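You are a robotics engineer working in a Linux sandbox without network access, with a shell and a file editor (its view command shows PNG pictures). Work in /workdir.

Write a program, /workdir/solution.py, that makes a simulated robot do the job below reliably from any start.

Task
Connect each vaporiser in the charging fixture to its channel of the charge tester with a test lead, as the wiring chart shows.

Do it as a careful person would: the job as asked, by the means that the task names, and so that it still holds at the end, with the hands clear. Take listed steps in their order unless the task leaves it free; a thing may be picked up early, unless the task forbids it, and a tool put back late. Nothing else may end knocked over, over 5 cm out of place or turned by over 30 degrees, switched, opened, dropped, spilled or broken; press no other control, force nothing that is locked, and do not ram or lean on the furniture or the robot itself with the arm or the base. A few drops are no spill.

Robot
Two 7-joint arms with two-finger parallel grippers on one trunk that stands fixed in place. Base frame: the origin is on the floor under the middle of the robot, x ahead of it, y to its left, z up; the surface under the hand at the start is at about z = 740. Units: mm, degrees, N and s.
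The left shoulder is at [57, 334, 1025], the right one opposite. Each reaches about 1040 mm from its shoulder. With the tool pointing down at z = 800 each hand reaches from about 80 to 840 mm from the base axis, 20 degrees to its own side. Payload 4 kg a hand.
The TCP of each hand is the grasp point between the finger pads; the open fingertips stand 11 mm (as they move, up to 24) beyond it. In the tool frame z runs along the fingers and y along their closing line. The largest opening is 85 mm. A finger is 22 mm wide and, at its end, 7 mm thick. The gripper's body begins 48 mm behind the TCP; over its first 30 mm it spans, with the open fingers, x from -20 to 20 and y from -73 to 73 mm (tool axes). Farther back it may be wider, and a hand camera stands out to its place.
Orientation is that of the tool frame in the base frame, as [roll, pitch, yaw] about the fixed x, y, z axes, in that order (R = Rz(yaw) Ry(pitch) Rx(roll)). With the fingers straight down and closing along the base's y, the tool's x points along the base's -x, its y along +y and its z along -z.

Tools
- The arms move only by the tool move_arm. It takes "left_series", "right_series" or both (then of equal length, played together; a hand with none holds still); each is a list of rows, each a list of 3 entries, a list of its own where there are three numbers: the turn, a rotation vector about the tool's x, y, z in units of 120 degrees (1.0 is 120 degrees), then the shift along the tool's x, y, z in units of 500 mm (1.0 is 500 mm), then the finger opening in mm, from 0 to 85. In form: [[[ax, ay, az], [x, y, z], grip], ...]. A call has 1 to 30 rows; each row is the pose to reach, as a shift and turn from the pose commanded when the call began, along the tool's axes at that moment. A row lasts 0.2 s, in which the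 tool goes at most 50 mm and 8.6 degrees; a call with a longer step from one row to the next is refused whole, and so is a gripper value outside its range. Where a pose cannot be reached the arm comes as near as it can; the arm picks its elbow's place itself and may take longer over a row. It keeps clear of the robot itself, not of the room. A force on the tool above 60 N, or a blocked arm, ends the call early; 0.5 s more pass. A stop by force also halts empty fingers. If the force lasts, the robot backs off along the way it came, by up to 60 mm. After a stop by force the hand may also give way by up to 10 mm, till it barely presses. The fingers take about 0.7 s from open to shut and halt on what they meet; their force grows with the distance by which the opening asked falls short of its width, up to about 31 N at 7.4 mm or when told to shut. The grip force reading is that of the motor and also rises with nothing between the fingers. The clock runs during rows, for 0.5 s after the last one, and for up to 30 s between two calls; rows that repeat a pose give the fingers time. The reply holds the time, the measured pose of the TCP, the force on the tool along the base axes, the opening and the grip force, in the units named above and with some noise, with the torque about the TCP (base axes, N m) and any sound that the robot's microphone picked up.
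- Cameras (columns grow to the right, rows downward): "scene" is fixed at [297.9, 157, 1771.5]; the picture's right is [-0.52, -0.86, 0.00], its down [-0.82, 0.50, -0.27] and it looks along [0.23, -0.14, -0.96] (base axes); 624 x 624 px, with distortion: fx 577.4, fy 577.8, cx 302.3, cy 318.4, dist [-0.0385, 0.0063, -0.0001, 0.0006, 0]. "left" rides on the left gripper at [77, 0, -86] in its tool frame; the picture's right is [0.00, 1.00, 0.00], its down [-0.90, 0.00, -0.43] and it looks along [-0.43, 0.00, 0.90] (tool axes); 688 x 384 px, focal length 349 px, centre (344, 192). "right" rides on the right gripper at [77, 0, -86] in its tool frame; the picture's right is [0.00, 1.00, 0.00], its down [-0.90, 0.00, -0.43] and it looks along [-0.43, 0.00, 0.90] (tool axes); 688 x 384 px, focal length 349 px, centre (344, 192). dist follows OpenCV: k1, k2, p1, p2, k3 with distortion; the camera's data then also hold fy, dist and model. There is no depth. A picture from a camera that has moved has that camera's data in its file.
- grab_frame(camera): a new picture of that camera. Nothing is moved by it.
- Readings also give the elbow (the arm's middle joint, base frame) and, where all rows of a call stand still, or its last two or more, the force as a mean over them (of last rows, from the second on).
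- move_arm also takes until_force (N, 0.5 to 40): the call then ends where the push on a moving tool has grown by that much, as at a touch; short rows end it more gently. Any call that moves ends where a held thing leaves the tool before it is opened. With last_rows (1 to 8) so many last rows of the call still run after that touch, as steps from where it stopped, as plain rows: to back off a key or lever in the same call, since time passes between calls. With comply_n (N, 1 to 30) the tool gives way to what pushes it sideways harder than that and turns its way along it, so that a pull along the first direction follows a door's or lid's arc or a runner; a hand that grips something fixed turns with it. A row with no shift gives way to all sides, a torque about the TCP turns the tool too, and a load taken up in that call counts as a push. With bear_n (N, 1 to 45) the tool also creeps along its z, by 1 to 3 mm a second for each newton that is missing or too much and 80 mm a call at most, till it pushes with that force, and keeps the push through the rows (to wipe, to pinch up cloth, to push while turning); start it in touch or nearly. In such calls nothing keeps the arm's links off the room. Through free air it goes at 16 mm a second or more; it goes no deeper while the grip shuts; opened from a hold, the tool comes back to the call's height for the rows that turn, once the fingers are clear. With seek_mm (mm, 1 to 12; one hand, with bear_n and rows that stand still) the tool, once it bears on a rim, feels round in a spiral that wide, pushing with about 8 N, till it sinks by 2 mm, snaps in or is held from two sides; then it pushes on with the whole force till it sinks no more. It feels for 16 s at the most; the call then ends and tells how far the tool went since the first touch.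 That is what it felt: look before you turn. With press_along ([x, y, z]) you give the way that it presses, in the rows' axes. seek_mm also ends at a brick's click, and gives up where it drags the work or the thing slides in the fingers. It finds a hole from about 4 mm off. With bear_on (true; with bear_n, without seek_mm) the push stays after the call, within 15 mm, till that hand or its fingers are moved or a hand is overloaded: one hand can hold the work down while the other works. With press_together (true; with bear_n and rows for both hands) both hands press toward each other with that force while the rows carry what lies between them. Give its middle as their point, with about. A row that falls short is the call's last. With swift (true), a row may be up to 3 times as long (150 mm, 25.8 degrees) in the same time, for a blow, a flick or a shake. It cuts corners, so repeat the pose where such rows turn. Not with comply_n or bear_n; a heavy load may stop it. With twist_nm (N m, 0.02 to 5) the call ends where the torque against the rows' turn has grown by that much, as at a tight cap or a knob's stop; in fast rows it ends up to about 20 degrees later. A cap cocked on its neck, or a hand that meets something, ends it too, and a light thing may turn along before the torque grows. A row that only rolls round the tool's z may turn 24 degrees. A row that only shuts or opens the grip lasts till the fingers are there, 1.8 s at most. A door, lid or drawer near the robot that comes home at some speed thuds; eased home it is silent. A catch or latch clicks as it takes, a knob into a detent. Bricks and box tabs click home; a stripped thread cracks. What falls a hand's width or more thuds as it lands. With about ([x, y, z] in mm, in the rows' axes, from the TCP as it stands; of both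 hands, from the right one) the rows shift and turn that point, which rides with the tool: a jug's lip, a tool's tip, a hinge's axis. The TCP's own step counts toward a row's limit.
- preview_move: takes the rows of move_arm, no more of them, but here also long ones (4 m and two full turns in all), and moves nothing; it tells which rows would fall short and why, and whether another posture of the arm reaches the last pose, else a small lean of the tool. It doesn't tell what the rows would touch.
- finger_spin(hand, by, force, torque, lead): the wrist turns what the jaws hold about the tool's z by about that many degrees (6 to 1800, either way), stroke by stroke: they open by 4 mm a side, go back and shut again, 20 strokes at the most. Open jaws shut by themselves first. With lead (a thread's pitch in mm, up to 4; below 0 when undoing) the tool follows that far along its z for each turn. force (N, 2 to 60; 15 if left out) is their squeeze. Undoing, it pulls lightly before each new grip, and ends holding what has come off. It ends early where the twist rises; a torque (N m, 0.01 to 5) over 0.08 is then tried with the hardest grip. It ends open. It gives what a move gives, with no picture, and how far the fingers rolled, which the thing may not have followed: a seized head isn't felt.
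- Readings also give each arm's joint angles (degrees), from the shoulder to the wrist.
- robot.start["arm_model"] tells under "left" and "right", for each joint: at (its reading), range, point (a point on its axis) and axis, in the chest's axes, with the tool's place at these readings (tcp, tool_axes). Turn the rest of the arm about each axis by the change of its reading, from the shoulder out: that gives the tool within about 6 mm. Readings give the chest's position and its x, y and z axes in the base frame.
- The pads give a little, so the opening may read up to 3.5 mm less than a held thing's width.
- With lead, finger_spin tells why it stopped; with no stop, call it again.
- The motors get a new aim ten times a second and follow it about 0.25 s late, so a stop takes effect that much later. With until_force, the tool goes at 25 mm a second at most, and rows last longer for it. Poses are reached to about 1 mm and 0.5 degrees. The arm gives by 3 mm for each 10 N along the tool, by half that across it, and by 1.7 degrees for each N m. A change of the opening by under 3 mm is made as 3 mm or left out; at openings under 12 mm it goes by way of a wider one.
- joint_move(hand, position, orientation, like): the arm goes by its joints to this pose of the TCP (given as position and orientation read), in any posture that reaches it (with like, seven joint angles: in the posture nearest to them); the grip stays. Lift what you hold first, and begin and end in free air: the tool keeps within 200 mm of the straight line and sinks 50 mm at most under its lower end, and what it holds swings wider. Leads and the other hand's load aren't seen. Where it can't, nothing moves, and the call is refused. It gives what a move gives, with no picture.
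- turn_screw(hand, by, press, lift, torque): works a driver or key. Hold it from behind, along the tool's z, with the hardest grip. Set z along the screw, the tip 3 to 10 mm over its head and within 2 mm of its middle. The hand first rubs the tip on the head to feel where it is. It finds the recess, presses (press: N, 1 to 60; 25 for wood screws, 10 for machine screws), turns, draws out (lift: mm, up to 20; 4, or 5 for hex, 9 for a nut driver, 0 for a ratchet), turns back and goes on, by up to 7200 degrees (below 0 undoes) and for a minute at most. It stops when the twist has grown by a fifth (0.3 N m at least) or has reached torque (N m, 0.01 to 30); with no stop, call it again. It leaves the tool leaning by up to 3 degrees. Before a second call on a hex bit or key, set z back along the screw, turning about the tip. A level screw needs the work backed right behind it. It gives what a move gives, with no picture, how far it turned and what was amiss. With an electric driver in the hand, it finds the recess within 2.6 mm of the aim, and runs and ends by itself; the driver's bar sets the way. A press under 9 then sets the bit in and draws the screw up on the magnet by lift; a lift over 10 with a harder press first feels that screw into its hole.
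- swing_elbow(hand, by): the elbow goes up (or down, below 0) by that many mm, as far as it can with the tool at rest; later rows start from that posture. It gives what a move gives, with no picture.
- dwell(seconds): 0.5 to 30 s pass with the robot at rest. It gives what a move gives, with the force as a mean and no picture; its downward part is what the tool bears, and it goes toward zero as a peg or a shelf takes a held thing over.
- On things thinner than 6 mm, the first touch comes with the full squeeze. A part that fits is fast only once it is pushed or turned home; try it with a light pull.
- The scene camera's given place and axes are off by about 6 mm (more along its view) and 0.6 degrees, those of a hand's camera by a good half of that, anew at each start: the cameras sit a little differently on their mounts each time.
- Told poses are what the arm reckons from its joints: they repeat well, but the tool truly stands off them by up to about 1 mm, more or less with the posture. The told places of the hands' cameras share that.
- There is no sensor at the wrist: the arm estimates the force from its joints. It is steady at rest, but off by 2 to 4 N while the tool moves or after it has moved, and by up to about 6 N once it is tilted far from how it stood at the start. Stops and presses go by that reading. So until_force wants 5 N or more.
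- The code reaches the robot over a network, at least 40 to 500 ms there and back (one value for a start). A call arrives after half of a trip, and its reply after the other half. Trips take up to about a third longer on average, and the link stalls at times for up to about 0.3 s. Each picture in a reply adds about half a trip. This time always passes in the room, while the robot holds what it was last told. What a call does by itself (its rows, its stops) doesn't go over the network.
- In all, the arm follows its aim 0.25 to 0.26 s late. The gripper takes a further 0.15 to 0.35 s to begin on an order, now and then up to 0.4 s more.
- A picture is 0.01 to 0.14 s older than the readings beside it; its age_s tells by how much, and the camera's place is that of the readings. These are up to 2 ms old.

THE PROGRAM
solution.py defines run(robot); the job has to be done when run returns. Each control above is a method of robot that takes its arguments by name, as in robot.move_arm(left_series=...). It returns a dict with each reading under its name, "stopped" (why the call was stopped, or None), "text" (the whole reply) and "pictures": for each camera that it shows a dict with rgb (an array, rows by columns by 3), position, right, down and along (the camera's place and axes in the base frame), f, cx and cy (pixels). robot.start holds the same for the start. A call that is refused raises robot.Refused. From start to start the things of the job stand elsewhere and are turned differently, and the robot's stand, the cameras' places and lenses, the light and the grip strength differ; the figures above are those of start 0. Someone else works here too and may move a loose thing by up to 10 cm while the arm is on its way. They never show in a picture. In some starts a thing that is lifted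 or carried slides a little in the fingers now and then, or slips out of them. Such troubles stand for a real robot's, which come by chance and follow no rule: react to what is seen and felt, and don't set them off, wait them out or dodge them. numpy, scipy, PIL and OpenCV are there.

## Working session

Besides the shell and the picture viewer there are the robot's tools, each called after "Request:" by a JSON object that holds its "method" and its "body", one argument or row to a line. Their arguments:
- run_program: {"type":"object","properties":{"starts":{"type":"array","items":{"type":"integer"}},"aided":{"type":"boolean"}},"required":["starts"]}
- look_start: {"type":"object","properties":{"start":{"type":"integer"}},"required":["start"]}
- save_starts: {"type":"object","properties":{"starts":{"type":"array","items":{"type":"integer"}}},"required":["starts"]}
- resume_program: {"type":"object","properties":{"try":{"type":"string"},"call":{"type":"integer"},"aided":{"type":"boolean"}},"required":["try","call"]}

Start 0 reads:
clock: 0.0
left_position: [405.5, 217.7, 1088.5]
left_orientation: [-179.9, 0.0, -180.0]
left_wrist_force: [0.0, 0.0, 0.0]
left_torque: [0.0, 0.0, 0.0]
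left_gripper_width: 85.1
left_grasp_force: 0.2
left_joint angles: [-38.6, 26.8, -85.7, 89.5, 26.7, 88.4, 132.6]
left_elbow: [197.1, 454.0, 1403.2]
right_position: [441.6, -129.3, 1081.0]
right_orientation: [179.9, -0.1, 179.8]
right_wrist_force: [0.0, 0.0, 0.0]
right_torque: [0.0, 0.0, 0.0]
right_gripper_width: 85.1
right_grasp_force: 0.1
right_joint angles: [7.3, 18.9, -29.0, 79.7, 8.9, 83.7, 143.9]
right_elbow: [192.9, -318.9, 1424.0]
chest position: [-0.0, -0.0, 1024.7]
chest axes: [[1.0, 0.0, 0.0], [0.0, 1.0, 0.0], [0.0, 0.0, 1.0]]
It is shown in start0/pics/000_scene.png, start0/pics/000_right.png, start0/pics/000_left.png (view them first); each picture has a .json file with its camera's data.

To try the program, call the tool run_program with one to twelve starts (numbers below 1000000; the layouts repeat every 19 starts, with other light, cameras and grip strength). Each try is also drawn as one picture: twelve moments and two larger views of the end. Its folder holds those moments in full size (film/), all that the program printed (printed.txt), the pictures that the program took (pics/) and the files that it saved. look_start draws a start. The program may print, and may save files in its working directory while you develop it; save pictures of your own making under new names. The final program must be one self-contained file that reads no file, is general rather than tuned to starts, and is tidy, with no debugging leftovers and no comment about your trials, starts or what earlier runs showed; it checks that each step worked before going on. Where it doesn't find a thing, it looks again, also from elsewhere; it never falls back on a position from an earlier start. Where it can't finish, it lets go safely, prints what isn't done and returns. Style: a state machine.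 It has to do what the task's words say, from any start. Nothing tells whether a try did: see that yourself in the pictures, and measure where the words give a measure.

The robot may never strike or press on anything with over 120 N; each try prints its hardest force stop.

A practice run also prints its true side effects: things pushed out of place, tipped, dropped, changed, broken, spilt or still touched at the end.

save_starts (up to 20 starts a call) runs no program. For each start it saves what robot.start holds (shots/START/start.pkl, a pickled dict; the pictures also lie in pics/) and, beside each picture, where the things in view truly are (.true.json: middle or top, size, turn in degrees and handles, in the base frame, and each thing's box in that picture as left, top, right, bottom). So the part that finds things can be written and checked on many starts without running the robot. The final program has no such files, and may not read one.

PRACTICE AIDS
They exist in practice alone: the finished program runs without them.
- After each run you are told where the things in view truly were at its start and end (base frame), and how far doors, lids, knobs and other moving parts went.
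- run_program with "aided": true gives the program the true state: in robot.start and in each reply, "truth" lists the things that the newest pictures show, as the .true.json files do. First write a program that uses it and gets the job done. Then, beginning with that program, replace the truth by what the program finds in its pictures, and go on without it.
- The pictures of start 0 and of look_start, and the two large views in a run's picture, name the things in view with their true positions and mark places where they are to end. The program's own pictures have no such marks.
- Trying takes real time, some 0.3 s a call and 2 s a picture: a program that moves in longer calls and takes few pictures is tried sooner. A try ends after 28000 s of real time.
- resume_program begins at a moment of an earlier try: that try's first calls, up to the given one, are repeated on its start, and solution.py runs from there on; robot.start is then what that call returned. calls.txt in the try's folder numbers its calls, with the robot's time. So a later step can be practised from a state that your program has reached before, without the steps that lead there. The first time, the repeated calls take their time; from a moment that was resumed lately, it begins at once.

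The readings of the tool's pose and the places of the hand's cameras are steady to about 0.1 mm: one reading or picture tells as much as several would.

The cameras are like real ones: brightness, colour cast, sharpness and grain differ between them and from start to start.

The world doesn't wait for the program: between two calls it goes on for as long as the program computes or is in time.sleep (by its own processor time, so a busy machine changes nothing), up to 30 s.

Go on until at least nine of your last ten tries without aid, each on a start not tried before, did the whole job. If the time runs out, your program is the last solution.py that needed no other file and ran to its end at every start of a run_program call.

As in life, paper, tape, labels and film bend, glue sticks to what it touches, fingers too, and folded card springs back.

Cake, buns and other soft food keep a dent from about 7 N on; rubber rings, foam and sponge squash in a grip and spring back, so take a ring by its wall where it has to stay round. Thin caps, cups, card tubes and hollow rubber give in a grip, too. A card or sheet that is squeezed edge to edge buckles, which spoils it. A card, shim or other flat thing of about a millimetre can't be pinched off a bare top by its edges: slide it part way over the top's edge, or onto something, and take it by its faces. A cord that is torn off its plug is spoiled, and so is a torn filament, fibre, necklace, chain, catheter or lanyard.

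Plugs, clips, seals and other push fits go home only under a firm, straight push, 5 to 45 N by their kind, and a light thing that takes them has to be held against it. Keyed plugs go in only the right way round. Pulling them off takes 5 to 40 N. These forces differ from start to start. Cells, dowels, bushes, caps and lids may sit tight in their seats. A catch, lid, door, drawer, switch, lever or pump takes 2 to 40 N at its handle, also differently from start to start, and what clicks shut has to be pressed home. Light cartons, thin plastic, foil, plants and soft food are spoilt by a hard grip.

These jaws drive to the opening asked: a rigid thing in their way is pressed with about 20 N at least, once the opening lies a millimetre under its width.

```bash
cd /workdir; ls -laR . | head -50; cat start0/pics/*.json; nproc; free -g; python3 -V
```

```text
.:
total 16
drwxr-xr-x  4 agent agent 4096 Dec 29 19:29 .
drwxr-xr-x 22 root  root  4096 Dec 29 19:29 ..
drwxr-xr-x  2 agent agent 4096 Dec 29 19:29 pics
drwxr-xr-x  3 agent agent 4096 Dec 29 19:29 start0

./pics:
total 8
drwxr-xr-x 2 agent agent 4096 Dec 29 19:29 .
drwxr-xr-x 4 agent agent 4096 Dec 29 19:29 ..

./start0:
total 12
drwxr-xr-x 3 agent agent 4096 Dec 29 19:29 .
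drwxr-xr-x 4 agent agent 4096 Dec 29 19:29 ..
drwxr-xr-x 2 agent agent 4096 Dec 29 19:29 pics

./start0/pics:
total 1212
drwxr-xr-x 2 agent agent   4096 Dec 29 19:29 .
drwxr-xr-x 3 agent agent   4096 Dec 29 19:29 ..
-rw-r--r-- 1 agent agent    191 Jan  1  1970 000_left.json
-rw-r--r-- 1 agent agent 384105 Jan  1  1970 000_left.png
-rw-r--r-- 1 agent agent    194 Jan  1  1970 000_right.json
-rw-r--r-- 1 agent agent 330112 Jan  1  1970 000_right.png
-rw-r--r-- 1 agent agent    276 Jan  1  1970 000_scene.json
-rw-r--r-- 1 agent agent 499737 Jan  1  1970 000_scene.png
{"position": [328.5, 218.4, 1175.5], "right": [-0.0, 1.0, -0.0021], "down": [0.9021, 0.001, 0.4314], "along": [0.4314, -0.0019, -0.9021], "f": 348.6, "cx": 344.0, "cy": 192.0, "age_s": 0.037}{"position": [364.6, -130.0, 1167.5], "right": [0.0031, 1.0, 0.0017], "down": [0.9032, -0.0035, 0.4292], "along": [0.4292, 0.0002, -0.9032], "f": 348.6, "cx": 344.0, "cy": 192.0, "age_s": 0.054}{"position": [297.9, 157.0, 1771.5], "right": [-0.5173, -0.8558, 0.0], "down": [-0.8244, 0.4983, -0.2685], "along": [0.2298, -0.1389, -0.9633], "f": 577.4, "cx": 302.3, "cy": 318.4, "fy": 577.8, "dist": [-0.0385, 0.0063, -0.0001, 0.0006, 0], "model": "radial", "age_s": 0.046}2
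               total        used        free      shared  buff/cache   available
Mem:               3           0           3           0           0           3
Swap:              0           0           0
Python 3.13.15
```

View /workdir/start0/pics/000_scene.png

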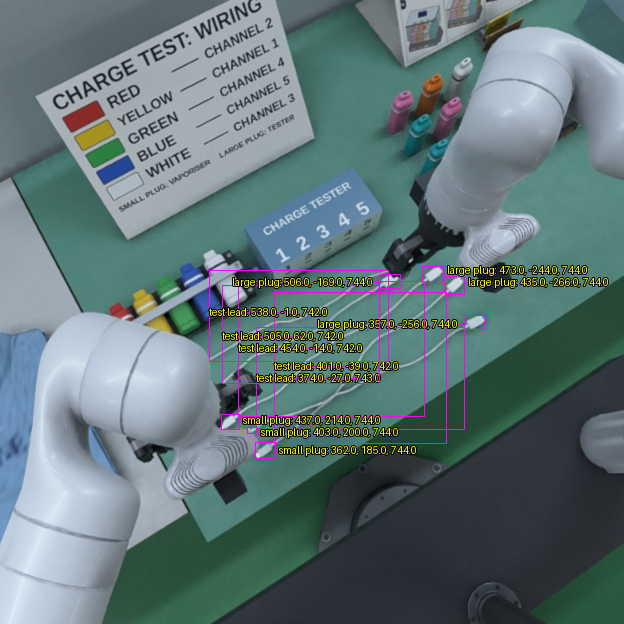

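View /workdir/start0/pics/000_right.png

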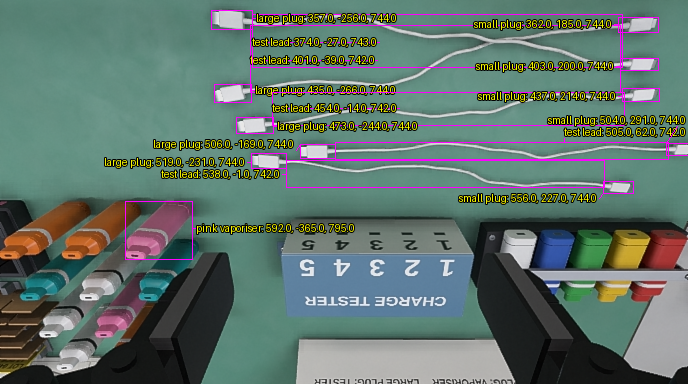

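View /workdir/start0/pics/000_left.png

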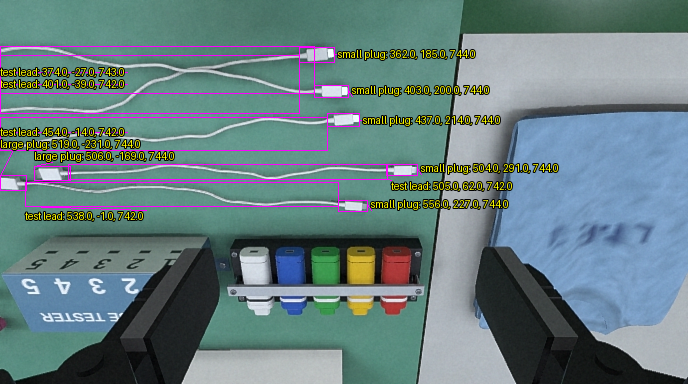

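Request:
{"method": "save_starts", "body": {
  "starts": [0,1,2,3,4,5,6,7,8,9,10,11,12,13,14,15,16,17,18]
}}

```text
shots/0: start.pkl, pics/000_scene.true.json, pics/000_right.true.json, pics/000_left.true.json
shots/1: start.pkl, pics/000_scene.true.json, pics/000_right.true.json, pics/000_left.true.json
shots/2: start.pkl, pics/000_scene.true.json, pics/000_right.true.json, pics/000_left.true.json
shots/3: start.pkl, pics/000_scene.true.json, pics/000_right.true.json, pics/000_left.true.json
shots/4: start.pkl, pics/000_scene.true.json, pics/000_right.true.json, pics/000_left.true.json
shots/5: start.pkl, pics/000_scene.true.json, pics/000_right.true.json, pics/000_left.true.json
shots/6: start.pkl, pics/000_scene.true.json, pics/000_right.true.json, pics/000_left.true.json
shots/7: start.pkl, pics/000_scene.true.json, pics/000_right.true.json, pics/000_left.true.json
shots/8: start.pkl, pics/000_scene.true.json, pics/000_right.true.json, pics/000_left.true.json
shots/9: start.pkl, pics/000_scene.true.json, pics/000_right.true.json, pics/000_left.true.json
shots/10: start.pkl, pics/000_scene.true.json, pics/000_right.true.json, pics/000_left.true.json
shots/11: start.pkl, pics/000_scene.true.json, pics/000_right.true.json, pics/000_left.true.json
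shots/12: start.pkl, pics/000_scene.true.json, pics/000_right.true.json, pics/000_left.true.json
shots/13: start.pkl, pics/000_scene.true.json, pics/000_right.true.json, pics/000_left.true.json
shots/14: start.pkl, pics/000_scene.true.json, pics/000_right.true.json, pics/000_left.true.json
shots/15: start.pkl, pics/000_scene.true.json, pics/000_right.true.json, pics/000_left.true.json
shots/16: start.pkl, pics/000_scene.true.json, pics/000_right.true.json, pics/000_left.true.json
shots/17: start.pkl, pics/000_scene.true.json, pics/000_right.true.json, pics/000_left.true.json
shots/18: start.pkl, pics/000_scene.true.json, pics/000_right.true.json, pics/000_left.true.json
```

```bash
cd /workdir; ls -R shots/0; cat shots/0/pics/000_scene.true.json; echo; cat shots/0/pics/000_left.true.json; echo; cat shots/0/pics/000_right.true.json; python3 -c "
import pickle
d=pickle.load(open('shots/0/start.pkl','rb'))
for k,v in d.items():
    if k=='pictures':
        for c,p in v.items(): print(c,{a:(b if a!='rgb' else b.shape) for a,b in p.items()})
    else: print(k,':',v)
"; pip list 2>/dev/null
```

```text
shots/0:
pics
start.pkl

shots/0/pics:
000_left.json
000_left.png
000_left.true.json
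000_right.json
000_right.png
000_right.true.json
000_scene.json
000_scene.png
000_scene.true.json
{"time_s": 0.0, "things": [{"name": "test lead", "centre": [401.0, -39.0, 742.0], "corners": [[364.0, 166.0, 744.0], [431.0, -245.0, 744.0], [431.0, -245.0, 744.0], [364.0, 166.0, 744.0]], "top_z": 744.0, "box": [274, 292, 446, 443]}, {"name": "small plug", "centre": [362.0, 185.0, 744.0], "size": [13.0, 8.0, 40.0], "yaw": 5.0, "tilt": 90, "foot_top_z": [740.0, 748.0], "box": [255, 442, 275, 458]}, {"name": "large plug", "centre": [435.0, -266.0, 744.0], "size": [17.0, 9.0, 44.0], "yaw": -171.0, "tilt": 90, "foot_top_z": [740.0, 749.0], "box": [445, 276, 464, 294]}, {"name": "test lead", "centre": [374.0, -27.0, 743.0], "corners": [[359.0, -236.0, 744.0], [359.0, -236.0, 744.0], [403.0, 182.0, 744.0], [403.0, 182.0, 744.0]], "top_z": 745.0, "box": [256, 327, 464, 429]}, {"name": "small plug", "centre": [403.0, 200.0, 744.0], "size": [13.0, 8.0, 40.0], "yaw": 0.0, "tilt": 90, "foot_top_z": [740.0, 748.0], "box": [247, 427, 257, 433]}, {"name": "large plug", "centre": [357.0, -256.0, 744.0], "size": [17.0, 9.0, 44.0], "yaw": 174.0, "tilt": 90, "foot_top_z": [740.0, 749.0], "box": [464, 315, 485, 329]}, {"name": "test lead", "centre": [454.0, -14.0, 742.0], "corners": [[438.0, 196.0, 744.0], [471.0, -223.0, 744.0], [471.0, -223.0, 744.0], [438.0, 196.0, 744.0]], "top_z": 744.0, "box": [238, 281, 424, 416]}, {"name": "small plug", "centre": [437.0, 214.0, 744.0], "size": [13.0, 8.0, 40.0], "yaw": 4.0, "tilt": 90, "foot_top_z": [740.0, 748.0], "box": [221, 414, 239, 429]}, {"name": "large plug", "centre": [473.0, -244.0, 744.0], "size": [17.0, 9.0, 44.0], "yaw": -176.0, "tilt": 90, "foot_top_z": [740.0, 749.0], "box": [422, 266, 443, 283]}, {"name": "test lead", "centre": [505.0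, 62.0, 742.0], "corners": [[504.0, 272.0, 744.0], [506.0, -148.0, 744.0], [506.0, -148.0, 744.0], [504.0, 272.0, 744.0]], "top_z": 744.0, "box": [222, 285, 379, 383]}, {"name": "small plug", "centre": [504.0, 291.0, 744.0], "size": [13.0, 8.0, 40.0], "yaw": 0.0, "tilt": 90, "foot_top_z": [740.0, 748.0]}, {"name": "large plug", "centre": [506.0, -169.0, 744.0], "size": [17.0, 9.0, 44.0], "yaw": -180.0, "tilt": 90, "foot_top_z": [740.0, 749.0], "box": [379, 274, 400, 288]}, {"name": "test lead", "centre": [538.0, -1.0, 742.0], "corners": [[521.0, -210.0, 744.0], [521.0, -210.0, 744.0], [554.0, 208.0, 744.0], [554.0, 208.0, 744.0]], "top_z": 744.0, "box": [209, 270, 388, 361]}, {"name": "small plug", "centre": [556.0, 227.0, 744.0], "size": [13.0, 8.0, 40.0], "yaw": -5.0, "tilt": 90, "foot_top_z": [740.0, 748.0]}, {"name": "large plug", "centre": [519.0, -231.0, 744.0], "size": [17.0, 9.0, 44.0], "yaw": 175.0, "tilt": 90, "foot_top_z": [740.0, 749.0]}, {"name": "pink vaporiser", "centre": [592.0, -365.0, 795.0], "size": [38.0, 24.0, 109.0], "yaw": -96.0, "tilt": 0, "foot_top_z": [740.0, 849.0]}]}
{"time_s": 0.0, "things": [{"name": "test lead", "centre": [401.0, -39.0, 742.0], "corners": [[364.0, 166.0, 744.0], [431.0, -245.0, 744.0], [431.0, -245.0, 744.0], [364.0, 166.0, 744.0]], "top_z": 744.0, "box": [0, 55, 299, 113]}, {"name": "small plug", "centre": [362.0, 185.0, 744.0], "size": [13.0, 8.0, 40.0], "yaw": 5.0, "tilt": 90, "foot_top_z": [740.0, 748.0], "box": [299, 47, 334, 62]}, {"name": "large plug", "centre": [435.0, -266.0, 744.0], "size": [17.0, 9.0, 44.0], "yaw": -171.0, "tilt": 90, "foot_top_z": [740.0, 749.0]}, {"name": "test lead", "centre": [374.0, -27.0, 743.0], "corners": [[359.0, -236.0, 744.0], [359.0, -236.0, 744.0], [403.0, 182.0, 744.0], [403.0, 182.0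, 744.0]], "top_z": 745.0, "box": [0, 46, 314, 93]}, {"name": "small plug", "centre": [403.0, 200.0, 744.0], "size": [13.0, 8.0, 40.0], "yaw": 0.0, "tilt": 90, "foot_top_z": [740.0, 748.0], "box": [314, 85, 348, 97]}, {"name": "large plug", "centre": [357.0, -256.0, 744.0], "size": [17.0, 9.0, 44.0], "yaw": 174.0, "tilt": 90, "foot_top_z": [740.0, 749.0]}, {"name": "test lead", "centre": [454.0, -14.0, 742.0], "corners": [[438.0, 196.0, 744.0], [471.0, -223.0, 744.0], [471.0, -223.0, 744.0], [438.0, 196.0, 744.0]], "top_z": 744.0, "box": [0, 117, 327, 150]}, {"name": "small plug", "centre": [437.0, 214.0, 744.0], "size": [13.0, 8.0, 40.0], "yaw": 4.0, "tilt": 90, "foot_top_z": [740.0, 748.0], "box": [327, 113, 359, 126]}, {"name": "large plug", "centre": [473.0, -244.0, 744.0], "size": [17.0, 9.0, 44.0], "yaw": -176.0, "tilt": 90, "foot_top_z": [740.0, 749.0]}, {"name": "test lead", "centre": [505.0, 62.0, 742.0], "corners": [[504.0, 272.0, 744.0], [506.0, -148.0, 744.0], [506.0, -148.0, 744.0], [504.0, 272.0, 744.0]], "top_z": 744.0, "box": [68, 164, 387, 179]}, {"name": "small plug", "centre": [504.0, 291.0, 744.0], "size": [13.0, 8.0, 40.0], "yaw": 0.0, "tilt": 90, "foot_top_z": [740.0, 748.0], "box": [386, 164, 417, 175]}, {"name": "large plug", "centre": [506.0, -169.0, 744.0], "size": [17.0, 9.0, 44.0], "yaw": -180.0, "tilt": 90, "foot_top_z": [740.0, 749.0], "box": [34, 166, 70, 180]}, {"name": "test lead", "centre": [538.0, -1.0, 742.0], "corners": [[521.0, -210.0, 744.0], [521.0, -210.0, 744.0], [554.0, 208.0, 744.0], [554.0, 208.0, 744.0]], "top_z": 744.0, "box": [25, 182, 338, 206]}, {"name": "small plug", "centre": [556.0, 227.0, 744.0], "size": [13.0, 8.0, 40.0], "yaw": -5.0, "tilt": 90, "foot_top_z": [740.0, 748.0], "box": [338, 200, 367, 211]}, {"name": "large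 plug", "centre": [519.0, -231.0, 744.0], "size": [17.0, 9.0, 44.0], "yaw": 175.0, "tilt": 90, "foot_top_z": [740.0, 749.0], "box": [0, 175, 26, 190]}, {"name": "pink vaporiser", "centre": [592.0, -365.0, 795.0], "size": [38.0, 24.0, 109.0], "yaw": -96.0, "tilt": 0, "foot_top_z": [740.0, 849.0]}]}
{"time_s": 0.0, "things": [{"name": "test lead", "centre": [401.0, -39.0, 742.0], "corners": [[364.0, 166.0, 744.0], [431.0, -245.0, 744.0], [431.0, -245.0, 744.0], [364.0, 166.0, 744.0]], "top_z": 744.0, "box": [250, 25, 620, 92]}, {"name": "small plug", "centre": [362.0, 185.0, 744.0], "size": [13.0, 8.0, 40.0], "yaw": 5.0, "tilt": 90, "foot_top_z": [740.0, 748.0], "box": [618, 17, 658, 32]}, {"name": "large plug", "centre": [435.0, -266.0, 744.0], "size": [17.0, 9.0, 44.0], "yaw": -171.0, "tilt": 90, "foot_top_z": [740.0, 749.0], "box": [214, 84, 251, 102]}, {"name": "test lead", "centre": [374.0, -27.0, 743.0], "corners": [[359.0, -236.0, 744.0], [359.0, -236.0, 744.0], [403.0, 182.0, 744.0], [403.0, 182.0, 744.0]], "top_z": 745.0, "box": [252, 14, 622, 67]}, {"name": "small plug", "centre": [403.0, 200.0, 744.0], "size": [13.0, 8.0, 40.0], "yaw": 0.0, "tilt": 90, "foot_top_z": [740.0, 748.0], "box": [620, 58, 658, 70]}, {"name": "large plug", "centre": [357.0, -256.0, 744.0], "size": [17.0, 9.0, 44.0], "yaw": 174.0, "tilt": 90, "foot_top_z": [740.0, 749.0], "box": [211, 10, 252, 29]}, {"name": "test lead", "centre": [454.0, -14.0, 742.0], "corners": [[438.0, 196.0, 744.0], [471.0, -223.0, 744.0], [471.0, -223.0, 744.0], [438.0, 196.0, 744.0]], "top_z": 744.0, "box": [272, 92, 624, 125]}, {"name": "small plug", "centre": [437.0, 214.0, 744.0], "size": [13.0, 8.0, 40.0], "yaw": 4.0, "tilt": 90, "foot_top_z": [740.0, 748.0], "box": [622, 88, 659, 101]}, {"name": "large plug",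 "centre": [473.0, -244.0, 744.0], "size": [17.0, 9.0, 44.0], "yaw": -176.0, "tilt": 90, "foot_top_z": [740.0, 749.0], "box": [236, 117, 273, 133]}, {"name": "test lead", "centre": [505.0, 62.0, 742.0], "corners": [[504.0, 272.0, 744.0], [506.0, -148.0, 744.0], [506.0, -148.0, 744.0], [504.0, 272.0, 744.0]], "top_z": 744.0, "box": [335, 142, 668, 159]}, {"name": "small plug", "centre": [504.0, 291.0, 744.0], "size": [13.0, 8.0, 40.0], "yaw": 0.0, "tilt": 90, "foot_top_z": [740.0, 748.0], "box": [666, 143, 688, 155]}, {"name": "large plug", "centre": [506.0, -169.0, 744.0], "size": [17.0, 9.0, 44.0], "yaw": -180.0, "tilt": 90, "foot_top_z": [740.0, 749.0], "box": [300, 144, 335, 158]}, {"name": "test lead", "centre": [538.0, -1.0, 742.0], "corners": [[521.0, -210.0, 744.0], [521.0, -210.0, 744.0], [554.0, 208.0, 744.0], [554.0, 208.0, 744.0]], "top_z": 744.0, "box": [286, 160, 604, 187]}, {"name": "small plug", "centre": [556.0, 227.0, 744.0], "size": [13.0, 8.0, 40.0], "yaw": -5.0, "tilt": 90, "foot_top_z": [740.0, 748.0], "box": [603, 181, 633, 193]}, {"name": "large plug", "centre": [519.0, -231.0, 744.0], "size": [17.0, 9.0, 44.0], "yaw": 175.0, "tilt": 90, "foot_top_z": [740.0, 749.0], "box": [251, 153, 286, 168]}, {"name": "pink vaporiser", "centre": [592.0, -365.0, 795.0], "size": [38.0, 24.0, 109.0], "yaw": -96.0, "tilt": 0, "foot_top_z": [740.0, 849.0], "box": [125, 201, 192, 259]}]}stopped : None
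text : clock: 0.0
left_position: [405.5, 217.7, 1088.5]
left_orientation: [-179.9, 0.0, -180.0]
left_wrist_force: [0.0, 0.0, 0.0]
left_torque: [0.0, 0.0, 0.0]
left_gripper_width: 85.1
left_grasp_force: 0.2
left_joint angles: [-38.6, 26.8, -85.7, 89.5, 26.7, 88.4, 132.6]
left_elbow: [197.1, 454.0, 1403.2]
right_position: [441.6, -129.3, 1081.0]
right_orientation: [179.9, -0.1, 179.8]
right_wrist_force: [0.0, 0.0, 0.0]
right_torque: [0.0, 0.0, 0.0]
right_gripper_width: 85.1
right_grasp_force: 0.1
right_joint angles: [7.3, 18.9, -29.0, 79.7, 8.9, 83.7, 143.9]
right_elbow: [192.9, -318.9, 1424.0]
chest position: [-0.0, -0.0, 1024.7]
chest axes: [[1.0, 0.0, 0.0], [0.0, 1.0, 0.0], [0.0, 0.0, 1.0]]
clock : 0.0
left_position : [405.5, 217.7, 1088.5]
left_orientation : [-179.9, 0.0, -180.0]
left_wrist_force : [0.0, 0.0, 0.0]
left_torque : [0.0, 0.0, 0.0]
left_gripper_width : 85.1
left_grasp_force : 0.2
left_joint angles : [-38.6, 26.8, -85.7, 89.5, 26.7, 88.4, 132.6]
left_elbow : [197.1, 454.0, 1403.2]
right_position : [441.6, -129.3, 1081.0]
right_orientation : [179.9, -0.1, 179.8]
right_wrist_force : [0.0, 0.0, 0.0]
right_torque : [0.0, 0.0, 0.0]
right_gripper_width : 85.1
right_grasp_force : 0.1
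right_joint angles : [7.3, 18.9, -29.0, 79.7, 8.9, 83.7, 143.9]
right_elbow : [192.9, -318.9, 1424.0]
chest position : [-0.0, -0.0, 1024.7]
chest axes : [[1.0, 0.0, 0.0], [0.0, 1.0, 0.0], [0.0, 0.0, 1.0]]
scene {'position': array([ 297.9,  157. , 1771.5]), 'right': array([-0.5173, -0.8558,  0.    ]), 'down': array([-0.8244,  0.4983, -0.2685]), 'along': array([ 0.2298, -0.1389, -0.9633]), 'f': 577.4, 'cx': 302.3, 'cy': 318.4, 'fy': 577.8, 'dist': array([-0.0385,  0.0063, -0.0001,  0.0006,  0.    ]), 'model': 'radial', 'age_s': 0.046, 'rgb': (624, 624, 3)}
right {'position': array([ 364.6, -130. , 1167.5]), 'right': array([0.0031, 1.    , 0.0017]), 'down': array([ 0.9032, -0.0035,  0.4292]), 'along': array([ 4.292e-01,  2.000e-04, -9.032e-01]), 'f': 348.6, 'cx': 344.0, 'cy': 192.0, 'age_s': 0.054, 'rgb': (384, 688, 3)}
left {'position': array([ 328.5,  218.4, 1175.5]), 'right': array([-0.    ,  1.    , -0.0021]), 'down': array([0.9021, 0.001 , 0.4314]), 'along': array([ 0.4314, -0.0019, -0.9021]), 'f': 348.6, 'cx': 344.0, 'cy': 192.0, 'age_s': 0.037, 'rgb': (384, 688, 3)}
arm_model : {'left': {'at': [-38.57, 26.82, -85.73, 89.51, 26.71, 88.42, 132.56], 'range': [[-175.0, 175.0], [-126.0, 126.0], [-175.0, 175.0], [2.0, 145.0], [-175.0, 175.0], [-117.0, 117.0], [-175.0, 175.0]], 'point': [[60.0, 330.0, -128.4], [56.7, 334.2, 0.0], [126.9, 398.4, 187.8], [196.9, 453.6, 378.4], [333.9, 296.4, 375.8], [405.4, 218.3, 373.1], [405.4, 217.9, 205.6]], 'axis': [[0.0, 0.0, -1.0], [-0.6235, 0.7818, 0.0], [0.3527, 0.2813, 0.8924], [0.6494, 0.6131, -0.4499], [0.6768, -0.7358, -0.0259], [0.736, 0.677, -0.0007], [0.0007, -0.0017, -1.0]], 'slides': [False, False, False, False, False, False, False], 'tcp': [405.5, 217.7, 63.6], 'tool_axes': [[-1.0, -0.0008, -0.0007], [-0.0008, 1.0, -0.0017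], [0.0007, -0.0017, -1.0]]}, 'right': {'at': [7.31, 18.92, -29.02, 79.68, 8.95, 83.73, 143.86], 'range': [[-175.0, 175.0], [-126.0, 126.0], [-175.0, 175.0], [2.0, 145.0], [-175.0, 175.0], [-117.0, 117.0], [-175.0, 175.0]], 'point': [[60.0, -330.0, -128.4], [60.7, -335.3, 0.0], [129.2, -333.0, 199.0], [193.2, -319.1, 399.0], [357.2, -192.2, 377.2], [442.3, -130.1, 365.6], [441.9, -129.7, 198.2]], 'axis': [[0.0, 0.0, 1.0], [-0.1272, 0.9919, 0.0], [-0.3217, -0.0413, -0.9459], [-0.5665, 0.8089, 0.1574], [-0.8041, -0.5844, 0.1095], [-0.5876, 0.8091, 0.0028], [0.0019, -0.002, 1.0]], 'slides': [False, False, False, False, False, False, False], 'tcp': [441.6, -129.4, 56.1], 'tool_axes': [[-1.0, 0.0027, 0.0019], [0.0027, 1.0, 0.002], [-0.0019, 0.002, -1.0]]}}
```

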